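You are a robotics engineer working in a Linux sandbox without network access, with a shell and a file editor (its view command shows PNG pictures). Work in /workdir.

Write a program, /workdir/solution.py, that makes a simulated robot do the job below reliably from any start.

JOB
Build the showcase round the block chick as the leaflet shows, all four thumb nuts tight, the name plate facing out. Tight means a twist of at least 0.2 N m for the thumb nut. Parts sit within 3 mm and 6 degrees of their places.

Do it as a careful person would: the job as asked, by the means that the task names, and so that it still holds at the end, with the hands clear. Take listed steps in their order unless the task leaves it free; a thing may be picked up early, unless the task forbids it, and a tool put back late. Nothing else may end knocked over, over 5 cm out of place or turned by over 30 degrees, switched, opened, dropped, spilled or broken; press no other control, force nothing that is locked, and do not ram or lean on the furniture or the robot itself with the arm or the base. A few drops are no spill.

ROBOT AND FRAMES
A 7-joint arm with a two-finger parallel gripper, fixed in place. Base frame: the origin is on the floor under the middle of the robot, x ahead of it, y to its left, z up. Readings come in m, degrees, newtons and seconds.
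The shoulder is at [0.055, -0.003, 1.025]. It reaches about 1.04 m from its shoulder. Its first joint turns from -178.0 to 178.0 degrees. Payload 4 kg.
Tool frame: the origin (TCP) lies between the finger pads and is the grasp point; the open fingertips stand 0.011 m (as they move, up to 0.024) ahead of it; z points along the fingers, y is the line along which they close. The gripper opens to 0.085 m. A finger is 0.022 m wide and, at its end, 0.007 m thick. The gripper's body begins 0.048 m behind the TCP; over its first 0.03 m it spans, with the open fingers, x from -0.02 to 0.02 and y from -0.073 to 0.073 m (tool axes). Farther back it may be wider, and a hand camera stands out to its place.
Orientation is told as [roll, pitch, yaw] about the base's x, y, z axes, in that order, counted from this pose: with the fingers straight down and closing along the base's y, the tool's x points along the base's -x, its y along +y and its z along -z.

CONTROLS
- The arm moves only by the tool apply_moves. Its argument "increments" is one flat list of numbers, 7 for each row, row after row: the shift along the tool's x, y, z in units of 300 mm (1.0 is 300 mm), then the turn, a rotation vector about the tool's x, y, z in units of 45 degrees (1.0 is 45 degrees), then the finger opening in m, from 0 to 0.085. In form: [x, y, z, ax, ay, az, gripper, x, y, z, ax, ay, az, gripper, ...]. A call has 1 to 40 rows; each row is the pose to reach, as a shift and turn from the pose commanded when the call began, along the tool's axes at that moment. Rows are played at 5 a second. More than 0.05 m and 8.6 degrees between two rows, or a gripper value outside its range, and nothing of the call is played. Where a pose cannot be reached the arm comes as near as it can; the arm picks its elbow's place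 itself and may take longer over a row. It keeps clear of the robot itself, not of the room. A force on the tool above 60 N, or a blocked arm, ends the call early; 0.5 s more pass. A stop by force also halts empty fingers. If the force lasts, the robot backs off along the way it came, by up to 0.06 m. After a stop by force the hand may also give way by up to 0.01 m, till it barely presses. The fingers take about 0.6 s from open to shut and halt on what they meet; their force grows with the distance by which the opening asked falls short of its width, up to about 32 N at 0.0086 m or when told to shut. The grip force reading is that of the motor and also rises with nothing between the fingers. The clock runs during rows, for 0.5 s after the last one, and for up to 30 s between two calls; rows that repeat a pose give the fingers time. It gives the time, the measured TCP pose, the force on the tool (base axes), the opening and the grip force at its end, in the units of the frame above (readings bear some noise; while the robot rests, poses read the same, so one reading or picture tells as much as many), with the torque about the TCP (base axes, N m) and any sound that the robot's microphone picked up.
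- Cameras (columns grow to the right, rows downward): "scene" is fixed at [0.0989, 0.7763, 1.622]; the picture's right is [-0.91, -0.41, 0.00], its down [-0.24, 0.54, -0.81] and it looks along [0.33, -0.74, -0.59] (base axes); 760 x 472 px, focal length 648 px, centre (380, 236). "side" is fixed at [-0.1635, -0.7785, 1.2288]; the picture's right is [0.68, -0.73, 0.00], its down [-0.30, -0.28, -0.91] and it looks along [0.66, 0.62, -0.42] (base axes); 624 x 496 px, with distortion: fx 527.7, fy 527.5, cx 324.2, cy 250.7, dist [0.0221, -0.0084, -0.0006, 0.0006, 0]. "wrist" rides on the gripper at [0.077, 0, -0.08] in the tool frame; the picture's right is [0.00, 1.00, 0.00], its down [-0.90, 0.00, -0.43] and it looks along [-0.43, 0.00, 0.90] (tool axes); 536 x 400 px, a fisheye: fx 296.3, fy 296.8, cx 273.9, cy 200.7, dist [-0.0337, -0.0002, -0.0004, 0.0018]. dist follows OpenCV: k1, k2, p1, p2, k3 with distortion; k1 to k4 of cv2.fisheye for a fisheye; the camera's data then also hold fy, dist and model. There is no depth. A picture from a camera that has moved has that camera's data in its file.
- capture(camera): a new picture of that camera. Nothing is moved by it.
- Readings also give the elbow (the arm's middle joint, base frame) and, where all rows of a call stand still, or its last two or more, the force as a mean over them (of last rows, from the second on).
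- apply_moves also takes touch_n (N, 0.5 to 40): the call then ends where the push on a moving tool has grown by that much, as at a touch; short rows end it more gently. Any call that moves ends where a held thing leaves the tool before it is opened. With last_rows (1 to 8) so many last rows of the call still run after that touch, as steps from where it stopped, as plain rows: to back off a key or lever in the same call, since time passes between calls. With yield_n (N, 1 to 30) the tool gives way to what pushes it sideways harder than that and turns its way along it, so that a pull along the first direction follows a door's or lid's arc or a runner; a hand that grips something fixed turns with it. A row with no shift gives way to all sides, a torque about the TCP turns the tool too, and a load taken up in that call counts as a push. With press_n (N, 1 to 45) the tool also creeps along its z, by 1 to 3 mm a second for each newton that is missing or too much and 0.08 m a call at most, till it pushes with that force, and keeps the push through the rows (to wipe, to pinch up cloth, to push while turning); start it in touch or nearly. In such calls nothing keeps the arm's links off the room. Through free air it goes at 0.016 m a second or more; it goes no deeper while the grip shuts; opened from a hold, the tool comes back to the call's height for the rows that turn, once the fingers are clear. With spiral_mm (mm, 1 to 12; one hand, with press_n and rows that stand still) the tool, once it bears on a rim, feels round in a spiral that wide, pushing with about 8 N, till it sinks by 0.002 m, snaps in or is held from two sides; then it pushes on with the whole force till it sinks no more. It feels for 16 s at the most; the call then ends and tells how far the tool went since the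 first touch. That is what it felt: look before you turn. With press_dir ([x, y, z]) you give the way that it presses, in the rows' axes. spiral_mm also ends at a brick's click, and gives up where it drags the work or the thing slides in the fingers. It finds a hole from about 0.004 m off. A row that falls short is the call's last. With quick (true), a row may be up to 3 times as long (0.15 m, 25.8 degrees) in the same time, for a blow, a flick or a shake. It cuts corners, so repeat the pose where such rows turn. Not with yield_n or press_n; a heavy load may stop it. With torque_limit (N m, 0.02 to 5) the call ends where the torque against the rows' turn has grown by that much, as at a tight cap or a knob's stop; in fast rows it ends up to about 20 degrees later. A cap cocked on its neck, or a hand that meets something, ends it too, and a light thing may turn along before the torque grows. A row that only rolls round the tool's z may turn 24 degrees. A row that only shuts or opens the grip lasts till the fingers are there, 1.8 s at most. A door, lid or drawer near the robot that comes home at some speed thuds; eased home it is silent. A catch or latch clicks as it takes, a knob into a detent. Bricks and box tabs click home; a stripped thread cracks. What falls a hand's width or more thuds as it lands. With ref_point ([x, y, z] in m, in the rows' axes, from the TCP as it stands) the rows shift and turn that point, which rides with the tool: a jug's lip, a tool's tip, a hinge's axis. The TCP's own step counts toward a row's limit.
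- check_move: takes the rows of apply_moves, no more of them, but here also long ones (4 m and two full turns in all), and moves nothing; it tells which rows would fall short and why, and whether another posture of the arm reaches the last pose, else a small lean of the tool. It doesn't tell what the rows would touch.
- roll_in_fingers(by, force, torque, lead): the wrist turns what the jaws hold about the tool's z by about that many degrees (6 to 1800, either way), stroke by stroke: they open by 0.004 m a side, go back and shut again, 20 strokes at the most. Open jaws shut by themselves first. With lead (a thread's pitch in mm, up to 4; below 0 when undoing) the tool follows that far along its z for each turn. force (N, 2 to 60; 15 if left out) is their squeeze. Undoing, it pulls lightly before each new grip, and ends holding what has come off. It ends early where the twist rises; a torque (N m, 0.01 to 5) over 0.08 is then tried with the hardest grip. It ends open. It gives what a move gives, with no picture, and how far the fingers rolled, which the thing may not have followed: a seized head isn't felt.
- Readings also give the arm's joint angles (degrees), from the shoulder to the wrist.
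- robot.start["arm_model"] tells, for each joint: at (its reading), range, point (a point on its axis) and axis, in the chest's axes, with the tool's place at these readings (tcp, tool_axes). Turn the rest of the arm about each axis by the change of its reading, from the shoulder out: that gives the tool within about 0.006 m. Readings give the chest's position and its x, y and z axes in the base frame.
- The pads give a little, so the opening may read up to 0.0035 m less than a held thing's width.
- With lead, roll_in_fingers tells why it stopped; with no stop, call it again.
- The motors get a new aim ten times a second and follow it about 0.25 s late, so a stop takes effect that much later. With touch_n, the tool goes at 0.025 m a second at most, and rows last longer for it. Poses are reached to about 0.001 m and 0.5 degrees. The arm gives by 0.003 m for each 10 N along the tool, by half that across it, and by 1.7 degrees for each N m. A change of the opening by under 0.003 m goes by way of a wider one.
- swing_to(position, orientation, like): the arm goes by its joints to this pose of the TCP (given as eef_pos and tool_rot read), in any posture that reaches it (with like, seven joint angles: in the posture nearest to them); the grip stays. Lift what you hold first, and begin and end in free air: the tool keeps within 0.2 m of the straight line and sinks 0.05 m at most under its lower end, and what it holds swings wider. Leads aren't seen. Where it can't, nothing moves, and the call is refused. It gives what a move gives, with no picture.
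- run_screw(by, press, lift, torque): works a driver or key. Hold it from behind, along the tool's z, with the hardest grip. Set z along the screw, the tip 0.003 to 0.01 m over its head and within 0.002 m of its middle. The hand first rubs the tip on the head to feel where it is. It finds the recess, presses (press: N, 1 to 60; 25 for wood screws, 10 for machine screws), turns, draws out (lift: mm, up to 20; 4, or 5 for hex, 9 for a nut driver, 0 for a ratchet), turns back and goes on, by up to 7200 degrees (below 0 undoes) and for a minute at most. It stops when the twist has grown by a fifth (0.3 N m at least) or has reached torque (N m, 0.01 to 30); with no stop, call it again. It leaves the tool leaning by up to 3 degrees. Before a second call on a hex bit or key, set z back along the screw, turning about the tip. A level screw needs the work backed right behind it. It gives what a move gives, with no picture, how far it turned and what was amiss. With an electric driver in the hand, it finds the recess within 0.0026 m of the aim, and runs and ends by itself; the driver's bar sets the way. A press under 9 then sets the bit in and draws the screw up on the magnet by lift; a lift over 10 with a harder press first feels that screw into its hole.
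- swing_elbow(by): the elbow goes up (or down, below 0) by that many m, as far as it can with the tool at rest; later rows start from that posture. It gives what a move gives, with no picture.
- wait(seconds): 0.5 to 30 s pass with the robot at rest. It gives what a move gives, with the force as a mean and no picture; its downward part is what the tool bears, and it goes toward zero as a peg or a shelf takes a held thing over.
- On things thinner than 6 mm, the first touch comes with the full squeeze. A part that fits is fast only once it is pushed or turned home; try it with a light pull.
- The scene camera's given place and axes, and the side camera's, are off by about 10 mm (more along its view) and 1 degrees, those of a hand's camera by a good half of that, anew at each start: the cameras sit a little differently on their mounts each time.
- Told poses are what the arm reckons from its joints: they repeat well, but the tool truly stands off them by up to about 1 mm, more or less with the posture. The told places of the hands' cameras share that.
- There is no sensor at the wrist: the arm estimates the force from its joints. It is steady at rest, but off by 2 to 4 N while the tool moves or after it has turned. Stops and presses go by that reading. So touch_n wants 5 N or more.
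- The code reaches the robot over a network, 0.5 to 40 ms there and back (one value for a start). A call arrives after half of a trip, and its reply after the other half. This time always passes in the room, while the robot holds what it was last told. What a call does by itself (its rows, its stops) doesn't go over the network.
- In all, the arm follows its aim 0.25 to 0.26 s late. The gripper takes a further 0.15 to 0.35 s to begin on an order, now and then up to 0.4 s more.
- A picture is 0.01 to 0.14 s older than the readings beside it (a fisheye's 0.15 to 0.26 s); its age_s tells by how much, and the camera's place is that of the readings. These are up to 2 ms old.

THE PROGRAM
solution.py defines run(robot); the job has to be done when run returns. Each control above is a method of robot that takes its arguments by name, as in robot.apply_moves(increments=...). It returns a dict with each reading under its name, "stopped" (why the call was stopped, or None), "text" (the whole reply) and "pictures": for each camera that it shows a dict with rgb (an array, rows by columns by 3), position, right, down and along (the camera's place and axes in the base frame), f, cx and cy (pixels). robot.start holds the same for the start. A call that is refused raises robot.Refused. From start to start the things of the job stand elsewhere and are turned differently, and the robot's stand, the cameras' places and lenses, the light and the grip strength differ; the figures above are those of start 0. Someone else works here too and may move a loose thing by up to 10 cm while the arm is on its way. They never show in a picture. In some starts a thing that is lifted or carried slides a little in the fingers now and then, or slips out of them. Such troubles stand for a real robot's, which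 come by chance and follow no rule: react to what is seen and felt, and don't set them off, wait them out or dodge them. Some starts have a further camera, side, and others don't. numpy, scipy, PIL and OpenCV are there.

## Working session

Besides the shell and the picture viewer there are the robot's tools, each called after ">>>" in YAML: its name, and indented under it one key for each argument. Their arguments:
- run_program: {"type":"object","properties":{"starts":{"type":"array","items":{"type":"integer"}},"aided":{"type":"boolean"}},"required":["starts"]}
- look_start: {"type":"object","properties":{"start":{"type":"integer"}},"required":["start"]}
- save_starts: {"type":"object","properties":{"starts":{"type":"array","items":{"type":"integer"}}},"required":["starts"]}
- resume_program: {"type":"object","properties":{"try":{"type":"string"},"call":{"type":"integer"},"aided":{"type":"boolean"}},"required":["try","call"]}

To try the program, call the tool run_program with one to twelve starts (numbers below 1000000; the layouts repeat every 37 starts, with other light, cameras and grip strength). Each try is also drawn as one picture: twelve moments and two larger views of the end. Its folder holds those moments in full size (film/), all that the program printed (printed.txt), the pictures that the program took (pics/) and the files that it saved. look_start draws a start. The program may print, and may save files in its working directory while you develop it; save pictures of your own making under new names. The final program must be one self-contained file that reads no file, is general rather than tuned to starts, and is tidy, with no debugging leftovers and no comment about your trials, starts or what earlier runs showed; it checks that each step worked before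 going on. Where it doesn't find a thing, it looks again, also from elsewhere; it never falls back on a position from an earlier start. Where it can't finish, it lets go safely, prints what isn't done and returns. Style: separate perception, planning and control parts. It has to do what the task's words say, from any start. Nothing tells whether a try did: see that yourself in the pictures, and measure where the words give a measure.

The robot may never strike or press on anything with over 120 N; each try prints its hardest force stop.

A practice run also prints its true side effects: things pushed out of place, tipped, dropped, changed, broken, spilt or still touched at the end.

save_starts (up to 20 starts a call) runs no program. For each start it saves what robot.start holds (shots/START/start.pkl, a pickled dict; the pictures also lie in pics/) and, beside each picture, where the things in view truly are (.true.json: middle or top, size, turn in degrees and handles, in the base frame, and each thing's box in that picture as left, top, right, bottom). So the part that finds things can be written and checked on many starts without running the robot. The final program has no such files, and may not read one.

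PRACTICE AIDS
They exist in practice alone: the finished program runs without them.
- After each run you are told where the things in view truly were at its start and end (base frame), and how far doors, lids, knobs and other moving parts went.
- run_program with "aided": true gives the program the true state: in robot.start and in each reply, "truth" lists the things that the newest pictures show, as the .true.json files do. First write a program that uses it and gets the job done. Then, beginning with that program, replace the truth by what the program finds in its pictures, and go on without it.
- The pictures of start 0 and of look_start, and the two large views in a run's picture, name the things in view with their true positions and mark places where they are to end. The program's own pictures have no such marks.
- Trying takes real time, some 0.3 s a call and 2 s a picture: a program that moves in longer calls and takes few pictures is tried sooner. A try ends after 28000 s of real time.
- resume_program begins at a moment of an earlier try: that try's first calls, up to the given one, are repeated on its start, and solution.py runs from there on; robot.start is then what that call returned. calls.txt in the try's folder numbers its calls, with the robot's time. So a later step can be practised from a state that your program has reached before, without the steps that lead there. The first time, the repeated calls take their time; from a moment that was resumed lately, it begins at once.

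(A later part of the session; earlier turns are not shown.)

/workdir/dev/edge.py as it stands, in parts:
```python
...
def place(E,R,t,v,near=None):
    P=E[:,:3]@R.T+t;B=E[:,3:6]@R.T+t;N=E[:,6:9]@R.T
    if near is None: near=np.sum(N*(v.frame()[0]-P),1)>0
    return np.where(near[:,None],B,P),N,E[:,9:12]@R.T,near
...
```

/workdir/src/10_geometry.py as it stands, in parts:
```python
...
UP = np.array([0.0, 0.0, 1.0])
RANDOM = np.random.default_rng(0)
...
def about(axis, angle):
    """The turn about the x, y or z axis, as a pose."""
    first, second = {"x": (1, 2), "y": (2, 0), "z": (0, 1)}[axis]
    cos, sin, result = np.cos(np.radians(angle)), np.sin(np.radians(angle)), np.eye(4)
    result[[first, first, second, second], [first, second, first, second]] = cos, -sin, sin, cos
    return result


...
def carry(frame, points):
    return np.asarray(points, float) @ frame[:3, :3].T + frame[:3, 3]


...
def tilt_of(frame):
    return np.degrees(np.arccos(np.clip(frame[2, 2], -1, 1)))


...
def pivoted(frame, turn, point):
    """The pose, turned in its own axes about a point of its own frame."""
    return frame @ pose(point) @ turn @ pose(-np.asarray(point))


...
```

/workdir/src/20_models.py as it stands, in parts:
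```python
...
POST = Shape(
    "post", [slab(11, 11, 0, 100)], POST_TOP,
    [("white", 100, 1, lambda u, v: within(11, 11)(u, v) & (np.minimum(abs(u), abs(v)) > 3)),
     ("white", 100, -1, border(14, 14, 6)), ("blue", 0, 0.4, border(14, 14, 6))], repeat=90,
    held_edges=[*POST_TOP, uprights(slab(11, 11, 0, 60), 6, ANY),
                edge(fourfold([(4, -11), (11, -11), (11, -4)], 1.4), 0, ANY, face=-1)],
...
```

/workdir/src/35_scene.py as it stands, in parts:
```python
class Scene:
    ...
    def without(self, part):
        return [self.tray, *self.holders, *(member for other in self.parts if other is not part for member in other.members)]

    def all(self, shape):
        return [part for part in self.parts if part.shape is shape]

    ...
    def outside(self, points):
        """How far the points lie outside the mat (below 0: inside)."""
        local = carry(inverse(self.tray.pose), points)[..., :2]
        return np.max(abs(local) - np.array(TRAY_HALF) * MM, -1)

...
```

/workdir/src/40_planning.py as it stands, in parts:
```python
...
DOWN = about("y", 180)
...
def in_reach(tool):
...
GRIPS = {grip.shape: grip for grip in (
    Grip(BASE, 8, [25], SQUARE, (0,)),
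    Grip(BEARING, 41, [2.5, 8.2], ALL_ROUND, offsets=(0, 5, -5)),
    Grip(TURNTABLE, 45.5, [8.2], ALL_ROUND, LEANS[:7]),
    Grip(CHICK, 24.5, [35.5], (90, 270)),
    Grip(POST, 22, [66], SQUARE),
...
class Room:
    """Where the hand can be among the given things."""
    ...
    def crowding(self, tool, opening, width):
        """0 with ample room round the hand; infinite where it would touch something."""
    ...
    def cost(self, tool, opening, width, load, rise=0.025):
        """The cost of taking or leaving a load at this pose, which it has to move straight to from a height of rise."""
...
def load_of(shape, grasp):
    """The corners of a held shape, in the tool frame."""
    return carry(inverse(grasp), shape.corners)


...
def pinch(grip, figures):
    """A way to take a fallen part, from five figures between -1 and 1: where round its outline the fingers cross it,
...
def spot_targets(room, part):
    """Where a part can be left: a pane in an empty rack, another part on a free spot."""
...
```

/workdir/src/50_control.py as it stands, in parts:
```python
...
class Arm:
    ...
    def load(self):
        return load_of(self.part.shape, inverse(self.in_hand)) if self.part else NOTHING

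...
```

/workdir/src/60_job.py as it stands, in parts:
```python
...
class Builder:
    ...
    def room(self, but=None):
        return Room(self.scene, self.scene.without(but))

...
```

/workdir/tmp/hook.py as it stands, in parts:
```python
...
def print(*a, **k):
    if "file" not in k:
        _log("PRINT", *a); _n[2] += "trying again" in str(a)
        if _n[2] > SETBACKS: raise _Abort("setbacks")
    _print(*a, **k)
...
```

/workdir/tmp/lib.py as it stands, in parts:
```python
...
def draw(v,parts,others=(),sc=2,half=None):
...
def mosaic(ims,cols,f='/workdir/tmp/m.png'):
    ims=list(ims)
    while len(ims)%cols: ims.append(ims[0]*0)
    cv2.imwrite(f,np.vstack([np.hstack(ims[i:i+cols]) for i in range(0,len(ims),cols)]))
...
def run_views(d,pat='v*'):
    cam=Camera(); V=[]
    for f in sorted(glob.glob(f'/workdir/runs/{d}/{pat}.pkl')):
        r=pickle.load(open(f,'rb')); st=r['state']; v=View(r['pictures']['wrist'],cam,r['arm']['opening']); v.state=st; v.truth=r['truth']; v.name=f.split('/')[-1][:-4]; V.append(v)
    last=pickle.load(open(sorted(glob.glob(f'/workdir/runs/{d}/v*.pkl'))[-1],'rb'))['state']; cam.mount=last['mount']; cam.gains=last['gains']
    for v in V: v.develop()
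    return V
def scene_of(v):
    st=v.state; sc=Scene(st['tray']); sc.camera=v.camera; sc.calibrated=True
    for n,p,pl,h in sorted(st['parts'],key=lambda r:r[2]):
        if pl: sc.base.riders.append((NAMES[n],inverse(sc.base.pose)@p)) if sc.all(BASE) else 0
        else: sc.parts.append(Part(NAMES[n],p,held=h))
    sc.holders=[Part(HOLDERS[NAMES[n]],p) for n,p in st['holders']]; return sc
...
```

```bash
cd /workdir; cat tmp/lib.py; cat tmp/b5.py | head -40; cat tmp/c1.py; ls tmp/*.py
```

```text
import glob,json,pickle,time,sys
exec(''.join(open(f).read() for f in sorted(glob.glob('/workdir/src/*.py'))))
np.set_printoptions(precision=2,suppress=True,linewidth=170)
def truth(s): return json.load(open(glob.glob(f'/workdir/shots/{s%37}/pics/*scene*.true.json')[0]))['things']
def start(s): return pickle.load(open(f'/workdir/shots/{s%37}/start.pkl','rb'))
def load(pat,cam):
    V=[]
    for f in sorted(glob.glob(pat)):
        r=pickle.load(open(f,'rb')); p=r['pictures']['wrist']; a=r.get('arm') or p.get('arm') or {'opening':0.085}
        v=View(p,cam,a['opening']); v.arm=a; v.truth=r.get('truth'); v.name=f.split('/')[-1][:-4]; V.append(v)
    return V
def draw(v,parts,others=(),sc=2,half=None):
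    im=cv2.resize(np.clip(v.image[...,:3]*(0.6+0.4*v.free[...,None]),0,255).astype(np.uint8)[:,:,::-1],None,fx=sc,fy=sc,interpolation=cv2.INTER_CUBIC); A=[]
    for part in parts:
        P,_,o=measure_edges(v,part,[*parts,*others],2)
        if not len(P): continue
        uv=(v.project(P)+0.5)*sc-0.5; A.append(uv)
        for p,e in zip(uv,o): cv2.circle(im,(int(p[0]*16),int(p[1]*16)),14,(0,255,0) if abs(e)<1 else (255,0,255),-1,cv2.LINE_AA,4)
    if half:
        c=np.vstack(A).mean(0) if A else np.array([half,half]); im=cv2.getRectSubPix(im,(2*half,2*half),(float(c[0]),float(c[1])))
    return im
def mosaic(ims,cols,f='/workdir/tmp/m.png'):
    ims=list(ims)
    while len(ims)%cols: ims.append(ims[0]*0)
    cv2.imwrite(f,np.vstack([np.hstack(ims[i:i+cols]) for i in range(0,len(ims),cols)]))
def mountstr(c): return str(np.r_[c.mount[:3,3]*1000,Rotation.from_matrix(c.mount[:3,:3]).as_rotvec(degrees=True)])
def persp(v,c,half,n=260,parts=()):
    pos=v.frame[:3,3]; d=c-pos; D=np.linalg.norm(d); d/=D; r=np.cross(d,[0,0,1.]); r/=np.linalg.norm(r); dn=np.cross(d,r)
    g=np.linspace(-half,half,n); X,Y=np.meshgrid(g,g); P=c+X[...,None]*r+Y[...,None]*dn
    im=np.clip(sample(v.image,v.project(P),cv2.INTER_CUBIC)[...,:3],0,255).astype(np.uint8)[:,:,::-1].copy()
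    for part in parts:
        Q,_,o=measure_edges(v,part,parts,2); Q=Q-pos; Q=Q*(D/(Q@d))[:,None]
        for x,y,e in zip(Q@r,Q@dn,o): cv2.circle(im,(int((x/half+1)/2*(n-1)*16),int((y/half+1)/2*(n-1)*16)),16,(0,255,0) if abs(e)<1 else (255,0,255),-1,cv2.LINE_AA,4)
    cv2.putText(im,'az%d el%d d%d'%(np.degrees(np.arctan2(-d[1],-d[0])),np.degrees(np.arcsin(-d[2])),D*1000),(4,14),0,0.5,(255,0,255),1); return im
def zoom(V,c,half,k=6,parts=(),n=260):
    c=np.array(c,float); L=sorted((np.linalg.norm(c-v.frame[:3,3]),i) for i,v in enumerate(V) if sample(v.free,v.project(c[None]))[0]>0.5)
    ims=[persp(V[i],c,half,n,parts) for _,i in L[:k]]
    return ims+[np.zeros((n,n,3),np.uint8)]*(k-len(ims))
NAMES=dict(base=BASE,lid=LID,turntable=TURNTABLE,post=POST,pane=PANE,bearing=BEARING,plate=PLATE,nut=NUT,chick=CHICK)
def trueparts(T):
    out=[]
    for t in T:
        for n,sh in NAMES.items():
            if n in t['name']: p=Part(sh,upright([*t['centre'][:2],t['centre'][2]-sh.height/2],t['yaw'])@pose([0,{'base':0.01,'chick':-0.004}.get(n,0),0])); p.t=t; out.append(p)
    return out
def calibrated(s,pat=None):
    cam=Camera(); V=load(pat or f'/workdir/runs/008_start{s}/v*.pkl',cam); cam.balance(V); parts=trueparts(truth(s))
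    big=[p for p in parts if p.shape in(BASE,LID,TURNTABLE)]; fit(big,V,reaches=(12,9,6,4,3,2,2),calibrate=True,errors=(1e-3,1e-3,1e-5,1e-3,1e-3,1))
    return cam,V,parts

def tune(make,par,cases,rounds=3,errors=FLAT):
    """cases: (part, views, others); Gauss-Newton on the dimensions by finite differences of a robust score"""
    def score(par):
        sh=make(**par); t=[]
        for p,V,O in cases:
            q=Part(sh,p.pose.copy()); fit([q],V,O,errors=errors,reaches=(2.5,2.5))
            t+=[np.exp(-0.5*(np.nan_to_num(measure_edges(v,q,O,2.5)[2],nan=9)/0.6)**2) for v in V]
        return np.concatenate(t).mean()
    best=score(par); print('start',round(best,3))
    for d in (2,1,0.5,0.25)[-rounds:]:
        for k in par:
            for sg in (1,-1):
                while True:
                    t=dict(par); t[k]+=sg*d; s=score(t)
                    if s>best+1e-4: best,par=s,t
                    else: break
    print(round(best,3),par); return par
def near(V,p,k=8):
    return sorted([v for v in V if sample(v.free,v.project(p.position[None]))[0]>0.5],key=lambda v:np.linalg.norm(v.frame[:3,3]-p.position))[:k]
def run_views(d,pat='v*'):
    cam=Camera(); V=[]
    for f in sorted(glob.glob(f'/workdir/runs/{d}/{pat}.pkl')):
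        r=pickle.load(open(f,'rb')); st=r['state']; v=View(r['pictures']['wrist'],cam,r['arm']['opening']); v.state=st; v.truth=r['truth']; v.name=f.split('/')[-1][:-4]; V.append(v)
    last=pickle.load(open(sorted(glob.glob(f'/workdir/runs/{d}/v*.pkl'))[-1],'rb'))['state']; cam.mount=last['mount']; cam.gains=last['gains']
    for v in V: v.develop()
    return V
def scene_of(v):
    st=v.state; sc=Scene(st['tray']); sc.camera=v.camera; sc.calibrated=True
    for n,p,pl,h in sorted(st['parts'],key=lambda r:r[2]):
        if pl: sc.base.riders.append((NAMES[n],inverse(sc.base.pose)@p)) if sc.all(BASE) else 0
        else: sc.parts.append(Part(NAMES[n],p,held=h))
    sc.holders=[Part(HOLDERS[NAMES[n]],p) for n,p in st['holders']]; return sc
def terr(part,T):
    T=T['things'] if isinstance(T,dict) else T
    C=[t for t in T if any(k in t['name'] and s is part.shape for k,s in NAMES.items())]
    if not C: return np.full(3,np.nan),0
    c=carry(part.pose,[0,{BASE:-0.01,CHICK:0.004}.get(part.shape,0),part.shape.height/2]); t=min(C,key=lambda t:np.linalg.norm(t['centre']-c))
    return (c-t['centre'])*1000,t['tilt']
exec(open('tmp/lib.py').read())
CASES=[('016_start0','pane',(415,90,798),slice(-10,None)),('016_start2','pane',(535,189,798),slice(-10,None)),('016_start5','pane',(301,512,778),slice(-10,None)),('015_start0','pane',(479,49,791),slice(65,78)),('015_start0','pane',(479,49,791),slice(65,68)),
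('016_start4','post',(409,433,799),slice(-10,None)),('016_start4','post',(395,371,760),slice(-10,None)),('016_start7','post',(470,439,777),slice(-10,None)),('016_start8','post',(315,297,763),slice(28,41)),('015_start20','post',(435,171,760),slice(43,56)),('015_start20','post',(435,171,760),slice(43,46)),('016_start1','post',(458,369,799),slice(-10,None)),
('016_start4','post',(366,361,803),slice(20,23)),
('016_start4','chick',(376,234,773),slice(-10,None)),('016_start7','plate',(679,307,757),slice(-10,None)),('016_start3','bearing',(375,252,764),slice(-10,None))]
def case(k):
    d,n,c,sl=CASES[k]; A=run_views(d); V=A[sl]; c=np.array(c)*MM; sh=NAMES[n]
    first=[v for v in A if 'grasp' in v.name][0]; sc=scene_of(first); T=V[-1].truth; T=T['things'] if isinstance(T,dict) else T
    TP=[p for p in trueparts(T) if np.linalg.norm(np.array(p.t['centre'])-c)>0.004]
    sc.parts=[p for p in sc.parts if p.shape in (BASE,NUT)]+[p for p in TP if p.shape not in (BASE,NUT) and p.t['tilt']<6]
    tilt=[t['tilt'] for t in T if np.linalg.norm(np.array(t['centre'])-c)<0.004]
    return sc,V,sh,c,T,tilt
if __name__=='__main__' and len(sys.argv)>1:
  ims=[]
  for k in map(int,sys.argv[1].split(',')):
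    sc,V,sh,c,T,tilt=case(k); t0=time.time()
    for p in sc.all(sh):
        if sh is PANE: p.fallen=True; fit([p],V,sc.things,(.002,.002,.0005,3,3,2),(6,4,2.5,2))
    vol=Volume(sc.chart(V,0.003),{PANE:'green'}.get(sh,sh.pattern[0][0]),sc.things); t1=time.time()
    M=vol.matches(sh,8,np.random.default_rng(0)); t2=time.time()
    print(k,CASES[k][:3],tilt,len(V),f'{t1-t0:.1f} {t2-t1:.1f}')
    R=[]
    for m in M:
        p=Part(sh,m,fallen=True); e0,_=terr(p,T); fit([p],V,sc.things,LOOSE,(8,5,3,2,2)); e,tt=terr(p,T); R.append(p)
        print('    ',np.round(e0),'->',np.round(e,1),f'tilt {min(tilt_of(p.pose),180-tilt_of(p.pose)):.0f}/{tt} q{p.quality:.2f}/{p.edges_seen}')
    ims+=zoom(V,c,{PANE:0.11,POST:0.08}.get(sh,0.055),4,[max(R,key=lambda p:p.quality)],n=300)
  mosaic(ims,4,sys.argv[2] if len(sys.argv)>2 else '/workdir/tmp/m.png')
exec(open('tmp/lib.py').read())
SH={s.name:s for s in NAMES.values()}
def loadcase(k):
    d=pickle.load(open(f'tmp/case{k}.pkl','rb')); sc=Scene(d['tray'])
    for n,p,f,me in d['parts']:
        sc.parts.append(Part(SH[n],p,fallen=f))
        if me: part=sc.parts[-1]
    sc.holders=[Part(HOLDERS[SH[n]],p) for n,p in d['holders']]
    return sc,part
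def plan(sc,part,tag):
    t0=time.time(); targets=spot_targets(Room(sc,sc.without(part)),part)
    r=best_pinch(sc,part,targets)
    if r is None: print(tag,'NONE',len(targets),f'{time.time()-t0:.0f}s'); return
    place,b,af,o=r; tool=place@b; tip=backed(af,-tip_lead(GRIPS[part.shape].width)); pad=carry(tip,PAD); n=((abs(pad[:,0])<part.shape.solids[0,1])&(pad[:,2]<part.shape.height)).sum()
    print(tag,f'cost {best_pinch.cost:.1f} tip',tip[:3,3]*1000,f'lean {tilt_of(af@DOWN):.0f} askew {np.linalg.norm(turn_between(b,af)):.0f} tilt {tilt_of(tool@DOWN):.0f} roll {roll_of(tool):.0f} open {o*1000:.0f} area {n*4} flip {place[:3,2]@part.pose[:3,2]<0}',f'{time.time()-t0:.0f}s')
for a in sys.argv[1].split(','):
    if a.isdigit(): plan(*loadcase(int(a)),a)
    else:
        sc,part=loadcase(0); sc.parts=[p for p in sc.parts if p.shape is not PANE or p is part]
        racks=sorted([h for h in sc.holders if h.shape is HOLDERS[PANE]],key=lambda h:np.linalg.norm(h.position)); R=racks[{'a':1,'b':0,'c':3}[a]].pose
        if R[:3,1]@R[:3,3]<0: R=R@about('z',180)
        part.pose={'a':R@pose((0,-0.004,0.017))@about('x',-90),'b':R@pose((0,0.002,0.017))@about('x',97),'c':R@pose((0,0.012,0.002))@about('x',-83)}[a]
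        plan(sc,part,a)
tmp/a1.py
tmp/a10.py
tmp/a11.py
tmp/a12.py
tmp/a2.py
tmp/a3.py
tmp/a4.py
tmp/a5.py
tmp/a6.py
tmp/a7.py
tmp/a8.py
tmp/a9.py
tmp/b1.py
tmp/b2.py
tmp/b3.py
tmp/b4.py
tmp/b5.py
tmp/b6.py
tmp/b7.py
tmp/b8.py
tmp/b9.py
tmp/ba.py
tmp/brief.py
tmp/c1.py
tmp/c2.py
tmp/cam.py
tmp/e1.py
tmp/e2.py
tmp/ed.py
tmp/hook.py
tmp/leaf.py
tmp/lib.py
tmp/m2.py
tmp/meas.py
tmp/mock.py
tmp/mos.py
tmp/o.py
tmp/orth.py
tmp/pm.py
tmp/show.py
tmp/summ.py
tmp/summ2.py
tmp/t.py
tmp/t1.py
tmp/t10.py
tmp/t11.py
tmp/t12.py
tmp/t13.py
tmp/t14.py
tmp/t2.py
tmp/t3.py
tmp/t4.py
tmp/t5.py
tmp/t6.py
tmp/t7.py
tmp/t8.py
tmp/t9.py
tmp/trayfind.py
tmp/vol.py
tmp/x_drop.py
tmp/x_plate.py
tmp/x_short.py
tmp/x_spiral.py
tmp/x_track.py
tmp/x_verbose.py
tmp/zoom.py
```

```bash
cd /workdir; for d in runs/016_*; do echo $d; grep -E "DROP|FOUND|TRUE|true|after" $d/log.txt | grep -v -i -E "post|pane" | cut -c1-200; done | head -80
```

```text
runs/016_start0
runs/016_start1
  47.1 c25 DROP chick row 8
 141.4 c96 DROP name plate row 5
 163.0 c109 DROP nut row 8
 181.9 c122 DROP nut row 2
 200.2 c135 DROP bearing row 4
runs/016_start2
runs/016_start3
  45.2 c25 DROP chick row 3
 128.8 c87 DROP name plate row 2
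 148.2 c100 DROP nut row 5
 167.1 c113 DROP nut row 3
 185.1 c126 DROP bearing row 8
runs/016_start4
  44.3 c25 DROP chick row 4
 130.1 c87 DROP name plate row 8
 149.8 c100 DROP nut row 8
 173.7 c114 DROP nut row 3
 192.0 c127 DROP bearing row 4
runs/016_start5
runs/016_start7
 156.9 c104 DROP name plate row 5
 178.2 c117 DROP nut row 2
 196.4 c130 DROP nut row 3
runs/016_start8
```

```bash
cd /workdir; cat > tmp/d1.py <<'E'
import pickle,glob,numpy as np
for s in (1,3,4,7):
    F=sorted(glob.glob(f'runs/016_start{s}/v*.pkl')); seen={}
    for f in F[-10:]:
        T=pickle.load(open(f,'rb'))['truth']; T=T['things'] if isinstance(T,dict) else T
        for t in T or []:
            if any(k in t['name'] for k in ('chick','plate','nut','bearing')): seen[(t['name'],tuple(np.round(np.array(t['centre'])*100)))]=t
    print(s)
    for k,t in seen.items(): print('  ',t['name'],np.round(np.array(t['centre'])*1000),t['tilt'],t['yaw'])
E
python3 tmp/d1.py; ls runs/015_start20 | head -5; cat runs/016_start1/log.txt | sed -n '8,40p' | cut -c1-200
```

```text
1
   thrust bearing [465. 159. 745.] 0 41.0
   block chick [634. 119. 776.] 0 130.0
   name plate [742. 298. 763.] 0 -45.0
   thumb nut [257. 451. 756.] 0 92.0
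   thumb nut [313. 284. 747.] 180 160.0
3
   thrust bearing [375. 252. 764.] 32 155.0
   block chick [316. 272. 776.] 0 127.0
   name plate [567. 332. 763.] 0 -45.0
   thumb nut [112. 363. 747.] 0 -109.0
   thumb nut [261. 418. 756.] 0 -17.0
4
   thrust bearing [500.  59. 754.] 0 113.0
   block chick [376. 234. 773.] 77 -106.0
   name plate [663. 236. 763.] 0 -45.0
   thumb nut [325. 230. 756.] 180 -60.0
   thumb nut [198. 286. 747.] 0 55.0
7
   thrust bearing [618. 283. 754.] 0 81.0
   block chick [581. 200. 776.] 0 -32.0
   name plate [679. 307. 757.] 116 -45.0
   thumb nut [332. 345. 756.] 0 148.0
   thumb nut [308. 247. 747.] 0 -126.0
calls.txt
film
film.png
log.txt
pics
  23.6 c20   survey post [462.8 470.1 749.5] y45.0 t0.0 q0.87 ERR[-0.2  0.1  0.5] dy-0.0
  23.6 c20   survey pane [363.7 562.3 749.5] y134.9 t0.0 q0.84 ERR[-0.3  0.3  0. ] dy-0.1
  23.6 c20   survey pane [405.8 605.4 749.5] y134.9 t0.0 q0.86 ERR[-1.2  0.4  0. ] dy-0.1
  23.6 c20   survey pane [278.  477.4 749.5] y134.9 t0.0 q0.81 ERR[-1.   0.4  0. ] dy-0.1
  23.6 c20   survey pane [320.9 519.8 749.5] y134.9 t0.0 q0.88 ERR[-1.1 -0.2  0. ] dy-0.1
  23.6 c20   survey bearing [461.2 158.4 740.5] y-45.1 t0.0 q0.94 ERR[-0.8 -0.6  0.5]
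  23.6 c20   survey chick [642.9  98.9 749.5] y115.4 t0.0 q0.77 ERR[-0.7 -1.8  0.5] dy-0.6
  23.6 c20   survey name plate [743.  296.1 749.5] y-45.0 t0.0 q0.95 ERR[ 1.  -0.9  0.5] dy0.0
  23.6 c20   survey nut [281.5 361.9 740.5] y-45.1 t0.0 q0.83 
  23.6 c20   survey nut [533.6 176.3 749.5] y-45.1 t0.0 q0.95 
  23.6 c20   survey nut [325.6 297.5 740.5] y-45.1 t0.0 q0.84 ERR[-0.4  0.5  0.5]
  23.6 c20   survey nut [256.8 450.8 749.5] y-45.1 t0.0 q0.85 ERR[-0.2 -0.2  0.5]
  23.6 c20 MOUNT chick cpu 15 real 56
  23.6 c20 GRASP chick lean 0 at [ 0.  0. 59.] open 42
  41.7 c22   v11 confirm chick True q0.75/91 d [0.4 1.  0. ] ERR[-0.3 -0.9  0.5] dy-0.2
  47.1 c25    held 24.1 g28.3
  47.1 c25 DROP chick row 8
  47.1 c26    > apply 15 {} [621.7 164.8 957.6] [ 0.3 -0.2 81.7] F [-0.3 -2.   1.7] Tz 0.21 o30.4 g0.1 J7 -90  ['heard: thud'] 
  51.9 c27 setback it slipped out of the fingers
  58.1 c33 TRUTH [('block chick', [0.634, 0.118, 0.776], 130.0, 0)]
  58.1 c33 MOUNT post cpu 15 real 94
  58.1 c33 GRASP post lean 0 at [ 0.   0.  89.5] open 40
  61.1 c35   v15 confirm post True q0.98/60 d [ 0.4 -0.3  0. ] ERR[-0.2 -0.4  0.5] dy-0.3
  65.7 c38    held 22.0 g27.7
  65.7 c38 DROP post row 3
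  69.4 c40 setback it slipped out of the fingers
  75.6 c46 TRUTH [('slotted post', [0.364, 0.372, 0.799], -48.0, 0), ('slotted post', [0.414, 0.421, 0.799], -45.0, 0), ('slotted post', [0.463, 0.47, 0.799], -45.0, 0), ('slotted post', [0.513, 0.52,
  75.6 c46 MOUNT post cpu 15 real 120
  75.6 c46 GRASP post lean 0 at [ 0.  -0.  89.5] open 40
  79.2 c48   v19 confirm post True q0.97/60 d [-0.  -0.2 -0. ] ERR[-0.9 -0.7  0.5] dy-0.8
  84.0 c51    held 22.0 g27.6
  84.0 c51 DROP post row 8
  84.0 c52    > apply 15 {} [ 566.8  234.8 1013. ] [  -0.3   -0.2 -135. ] F [ 0.   0.8 -2.3] Tz -0.04 o28.4 g0.1 J7 30  ['heard: thud'] 
```

```bash
cd /workdir; sed -n '20,42p' runs/017_start37/log.txt | cut -c1-220; cat tmp/show.py; cat tmp/c2.py | head -30; ls runs/017_start37/*.pkl | tail -30 | tr '\n' ' '
```

```text
  23.2 c20 GRASP post lean 0 at [ 0.  -0.  89.5] open 40
  41.2 c22   v11 confirm post True q0.93/60 d [-0.4 -0.5  0. ] ERR[0.3 0.1 1. ] dy-0.0
  45.7 c25    held 22.1 g24.8
  49.1 c27 DROP post 81.23032986094442
  51.8 c29 SEARCH post [353.4 -42.7 783.7] y-0.7 t22.0
  54.1 c30 SWING [ 64.7  59.6 925.3] y-168.7 t160.0 [197.9  17.4 925.4] y-173.2 t176.0
  55.0 c32 REFUSED swing_to it found no way there; nothing moved
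  55.0 c32 PRINT post: it found no way there; nothing moved; trying again
  55.0 c32 SEARCH post [353.4 -42.7 783.7] y-0.7 t22.0
  61.2 c38 FOUND False post [ 602.5 -136.4  750. ] y-14.2 t0.0 ERR[ 22.5 -91.4   1. ] dy-14.2
  61.2 c38 MOUNT post cpu 16 real 105
  61.2 c38 GRASP post lean 0 at [ 0.  -0.  89.5] open 40
  64.7 c40   v15 confirm post False q0.13/60 d [0.1 0.8 0. ] ERR[ 22.5 -91.4   1. ] dy-14.2
  71.8 c45 PRINT post: the fingers didn't shut on it; trying again
  71.8 c45 SEARCH post [ 602.5 -136.4  750. ] y-14.2 t0.0
 118.1 c77 FOUND True post [329.1 -50.8 761.5] y-28.4 t90.2 ERR[0.9 0.4 1.3] dy-40.4 TILT90
 118.1 c77 MOUNT post cpu 43 real 190
 118.1 c77 PINCH none
 118.1 c77 PRINT post: it lies where the fingers can't get at it; trying again
 118.1 c77 SEARCH post [329.1 -50.8 761.5] y-28.4 t90.2
 118.1 c78    > apply 10 {} [263.1 -19.1 924.9] [  -0.4   13.2 -178.1] F [0.2 0.  0.6] Tz -0.18 o85.1 g0.1 J [-12 145 -12  37  25]   
 136.7 c78 SWING [ 44.   62.7 925.3] y-174.5 t160.0 [263.1 -19.1 924.9] y-178.0 t166.8
 136.7 c79    > apply 2 {} [263.  -19.1 924.8] [  -0.4   13.2 -178.1] F [0.  0.  0.6] Tz -0.2 o85.1 g0.2 J [-12 145 -12  37  25]   
exec(open('tmp/lib.py').read())
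ims=[]
for a in sys.argv[2:]:
    d,n=a.split(':'); r=pickle.load(open(glob.glob(f'runs/{d}/v{int(n):03d}*.pkl')[0],'rb')); im=r['pictures']['wrist']['rgb'][:,:,::-1].copy()
    cv2.putText(im,a,(4,16),0,0.6,(255,0,255),1); ims.append(im)
mosaic(ims,int(sys.argv[1]))
import sys; sys.argv=['',''];
exec(open('tmp/c1.py').read().split('for a in sys.argv')[0])
import collections
sc,part=loadcase(8); print(part.position, part.middle)
grip=GRIPS[POST]; room,itself=Room(sc,sc.without(part)),Room(sc,[part]); C=collections.Counter()
for k in range(20000):
    flip=RANDOM.integers(2); place=pivoted(part.pose,about('x',180*flip),0.05*UP)@about('z',90*RANDOM.integers(4))
    pr,b,af,o=pinch(grip,RANDOM.uniform(-1,1,5)); tool=place@b
    r='price' if pr==np.inf else 'tilt' if tilt_of(tool@DOWN)>62 else 'self' if itself.crowding(tool,o,o)==np.inf else 'room' if room.crowding(tool,o,0.022)==np.inf else 'reach' if not in_reach(tool) else 'cost' if room.cost(tool,o,0.022,load_of(POST,b))==np.inf else 'ok'
    C[flip,r]+=1
print(sorted(C.items()))
runs/017_start37/v002_view_from.pkl runs/017_start37/v003_view_from.pkl runs/017_start37/v004_view_from.pkl runs/017_start37/v005_view_from.pkl runs/017_start37/v006_view_from.pkl runs/017_start37/v007_view_from.pkl runs/017_start37/v008_view_from.pkl runs/017_start37/v009_view_from.pkl runs/017_start37/v010_view_from.pkl runs/017_start37/v011_grasp.pkl runs/017_start37/v012_view_from.pkl runs/017_start37/v013_view_from.pkl runs/017_start37/v014_view_from.pkl runs/017_start37/v015_grasp.pkl runs/017_start37/v016_view_from.pkl runs/017_start37/v017_view_from.pkl runs/017_start37/v018_view_from.pkl runs/017_start37/v019_view_from.pkl runs/017_start37/v020_view_from.pkl runs/017_start37/v021_view_from.pkl runs/017_start37/v022_view_from.pkl runs/017_start37/v023_view_from.pkl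 runs/017_start37/v024_view_from.pkl runs/017_start37/v025_view_from.pkl runs/017_start37/v026_view_from.pkl runs/017_start37/v027_view_from.pkl runs/017_start37/v028_view_from.pkl runs/017_start37/v029_view_from.pkl runs/017_start37/v030_view_from.pkl runs/017_start37/v031_view_from.pkl 
```

```bash
cd /workdir; cat > tmp/d2.py <<'E'
exec(open('tmp/lib.py').read())
import collections
V=run_views('017_start37'); v=V[-1]; sc=scene_of(v)
part=min(sc.all(POST),key=lambda p:np.linalg.norm(p.position-[.329,-.05,.76])); part.fallen=True
print(part.pose, sc.outside(part.position), sc.outside(carry(part.pose,[0,0,.1])))
for p in sc.things:
    if np.linalg.norm(p.position-part.middle)<0.2: print(p.shape.name,p.position*1000)
grip=GRIPS[POST]; room,itself=Room(sc,sc.without(part)),Room(sc,[part]); C=collections.Counter()
targets=spot_targets(room,part); print(len(targets),[t[0][:3,3] for t in targets[::8]])
for k in range(6000):
    flip=RANDOM.integers(2); place=pivoted(part.pose,about('x',180*flip),0.05*UP)@about('z',90*RANDOM.integers(4))
    pr,b,af,o=pinch(grip,RANDOM.uniform(-1,1,5)); tool=place@b
    r='price' if pr==np.inf else 'tilt' if tilt_of(tool@DOWN)>76 else 'self' if itself.crowding(tool,o,o)==np.inf else 'room' if room.crowding(tool,o,0.022)==np.inf else 'reach' if not in_reach(tool) else 'cost' if room.cost(tool,o,0.022,load_of(POST,b))==np.inf else 'ok'
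    C[flip,r]+=1
print(sorted(C.items()))
mosaic([draw(v,[part],sc.things,1) for v in V[-4:]],2)
E
OMP_NUM_THREADS=1 python3 tmp/d2.py
```

```text
[[ 0.22 -0.    0.98  0.33]
 [ 0.98 -0.   -0.22 -0.05]
 [ 0.01  1.    0.    0.76]
 [ 0.    0.    0.    1.  ]] -0.008821016695407052 -0.1063398544026474
tray [ 475.79 -214.6   750.02]
stud [370.66 -44.45 750.02]
stud [440.85 -44.4  750.02]
stud [511.   -44.39 750.02]
rack [506.    90.76 750.02]
rack [385.49  90.9  750.02]
rack [445.77  90.79 750.02]
base [ 484.97 -178.7   750.02]
post [440.85 -44.4  750.02]
post [511.   -44.39 750.02]
pane [506.    90.76 750.02]
pane [385.49  90.9  750.02]
pane [445.77  90.79 750.02]
nut [288.51 -85.95 741.02]
post [328.48 -50.23 760.85]
24 [array([ 0.38, -0.35,  0.75]), array([ 0.39, -0.35,  0.75]), array([ 0.38, -0.36,  0.75])]
[((np.int64(0), 'price'), 74), ((np.int64(0), 'room'), 121), ((np.int64(0), 'self'), 500), ((np.int64(0), 'tilt'), 2318), ((np.int64(1), 'price'), 69), ((np.int64(1), 'reach'), 67), ((np.int64(1), 'room'), 73), ((np.int64(1), 'self'), 468), ((np.int64(1), 'tilt'), 2310)]
```

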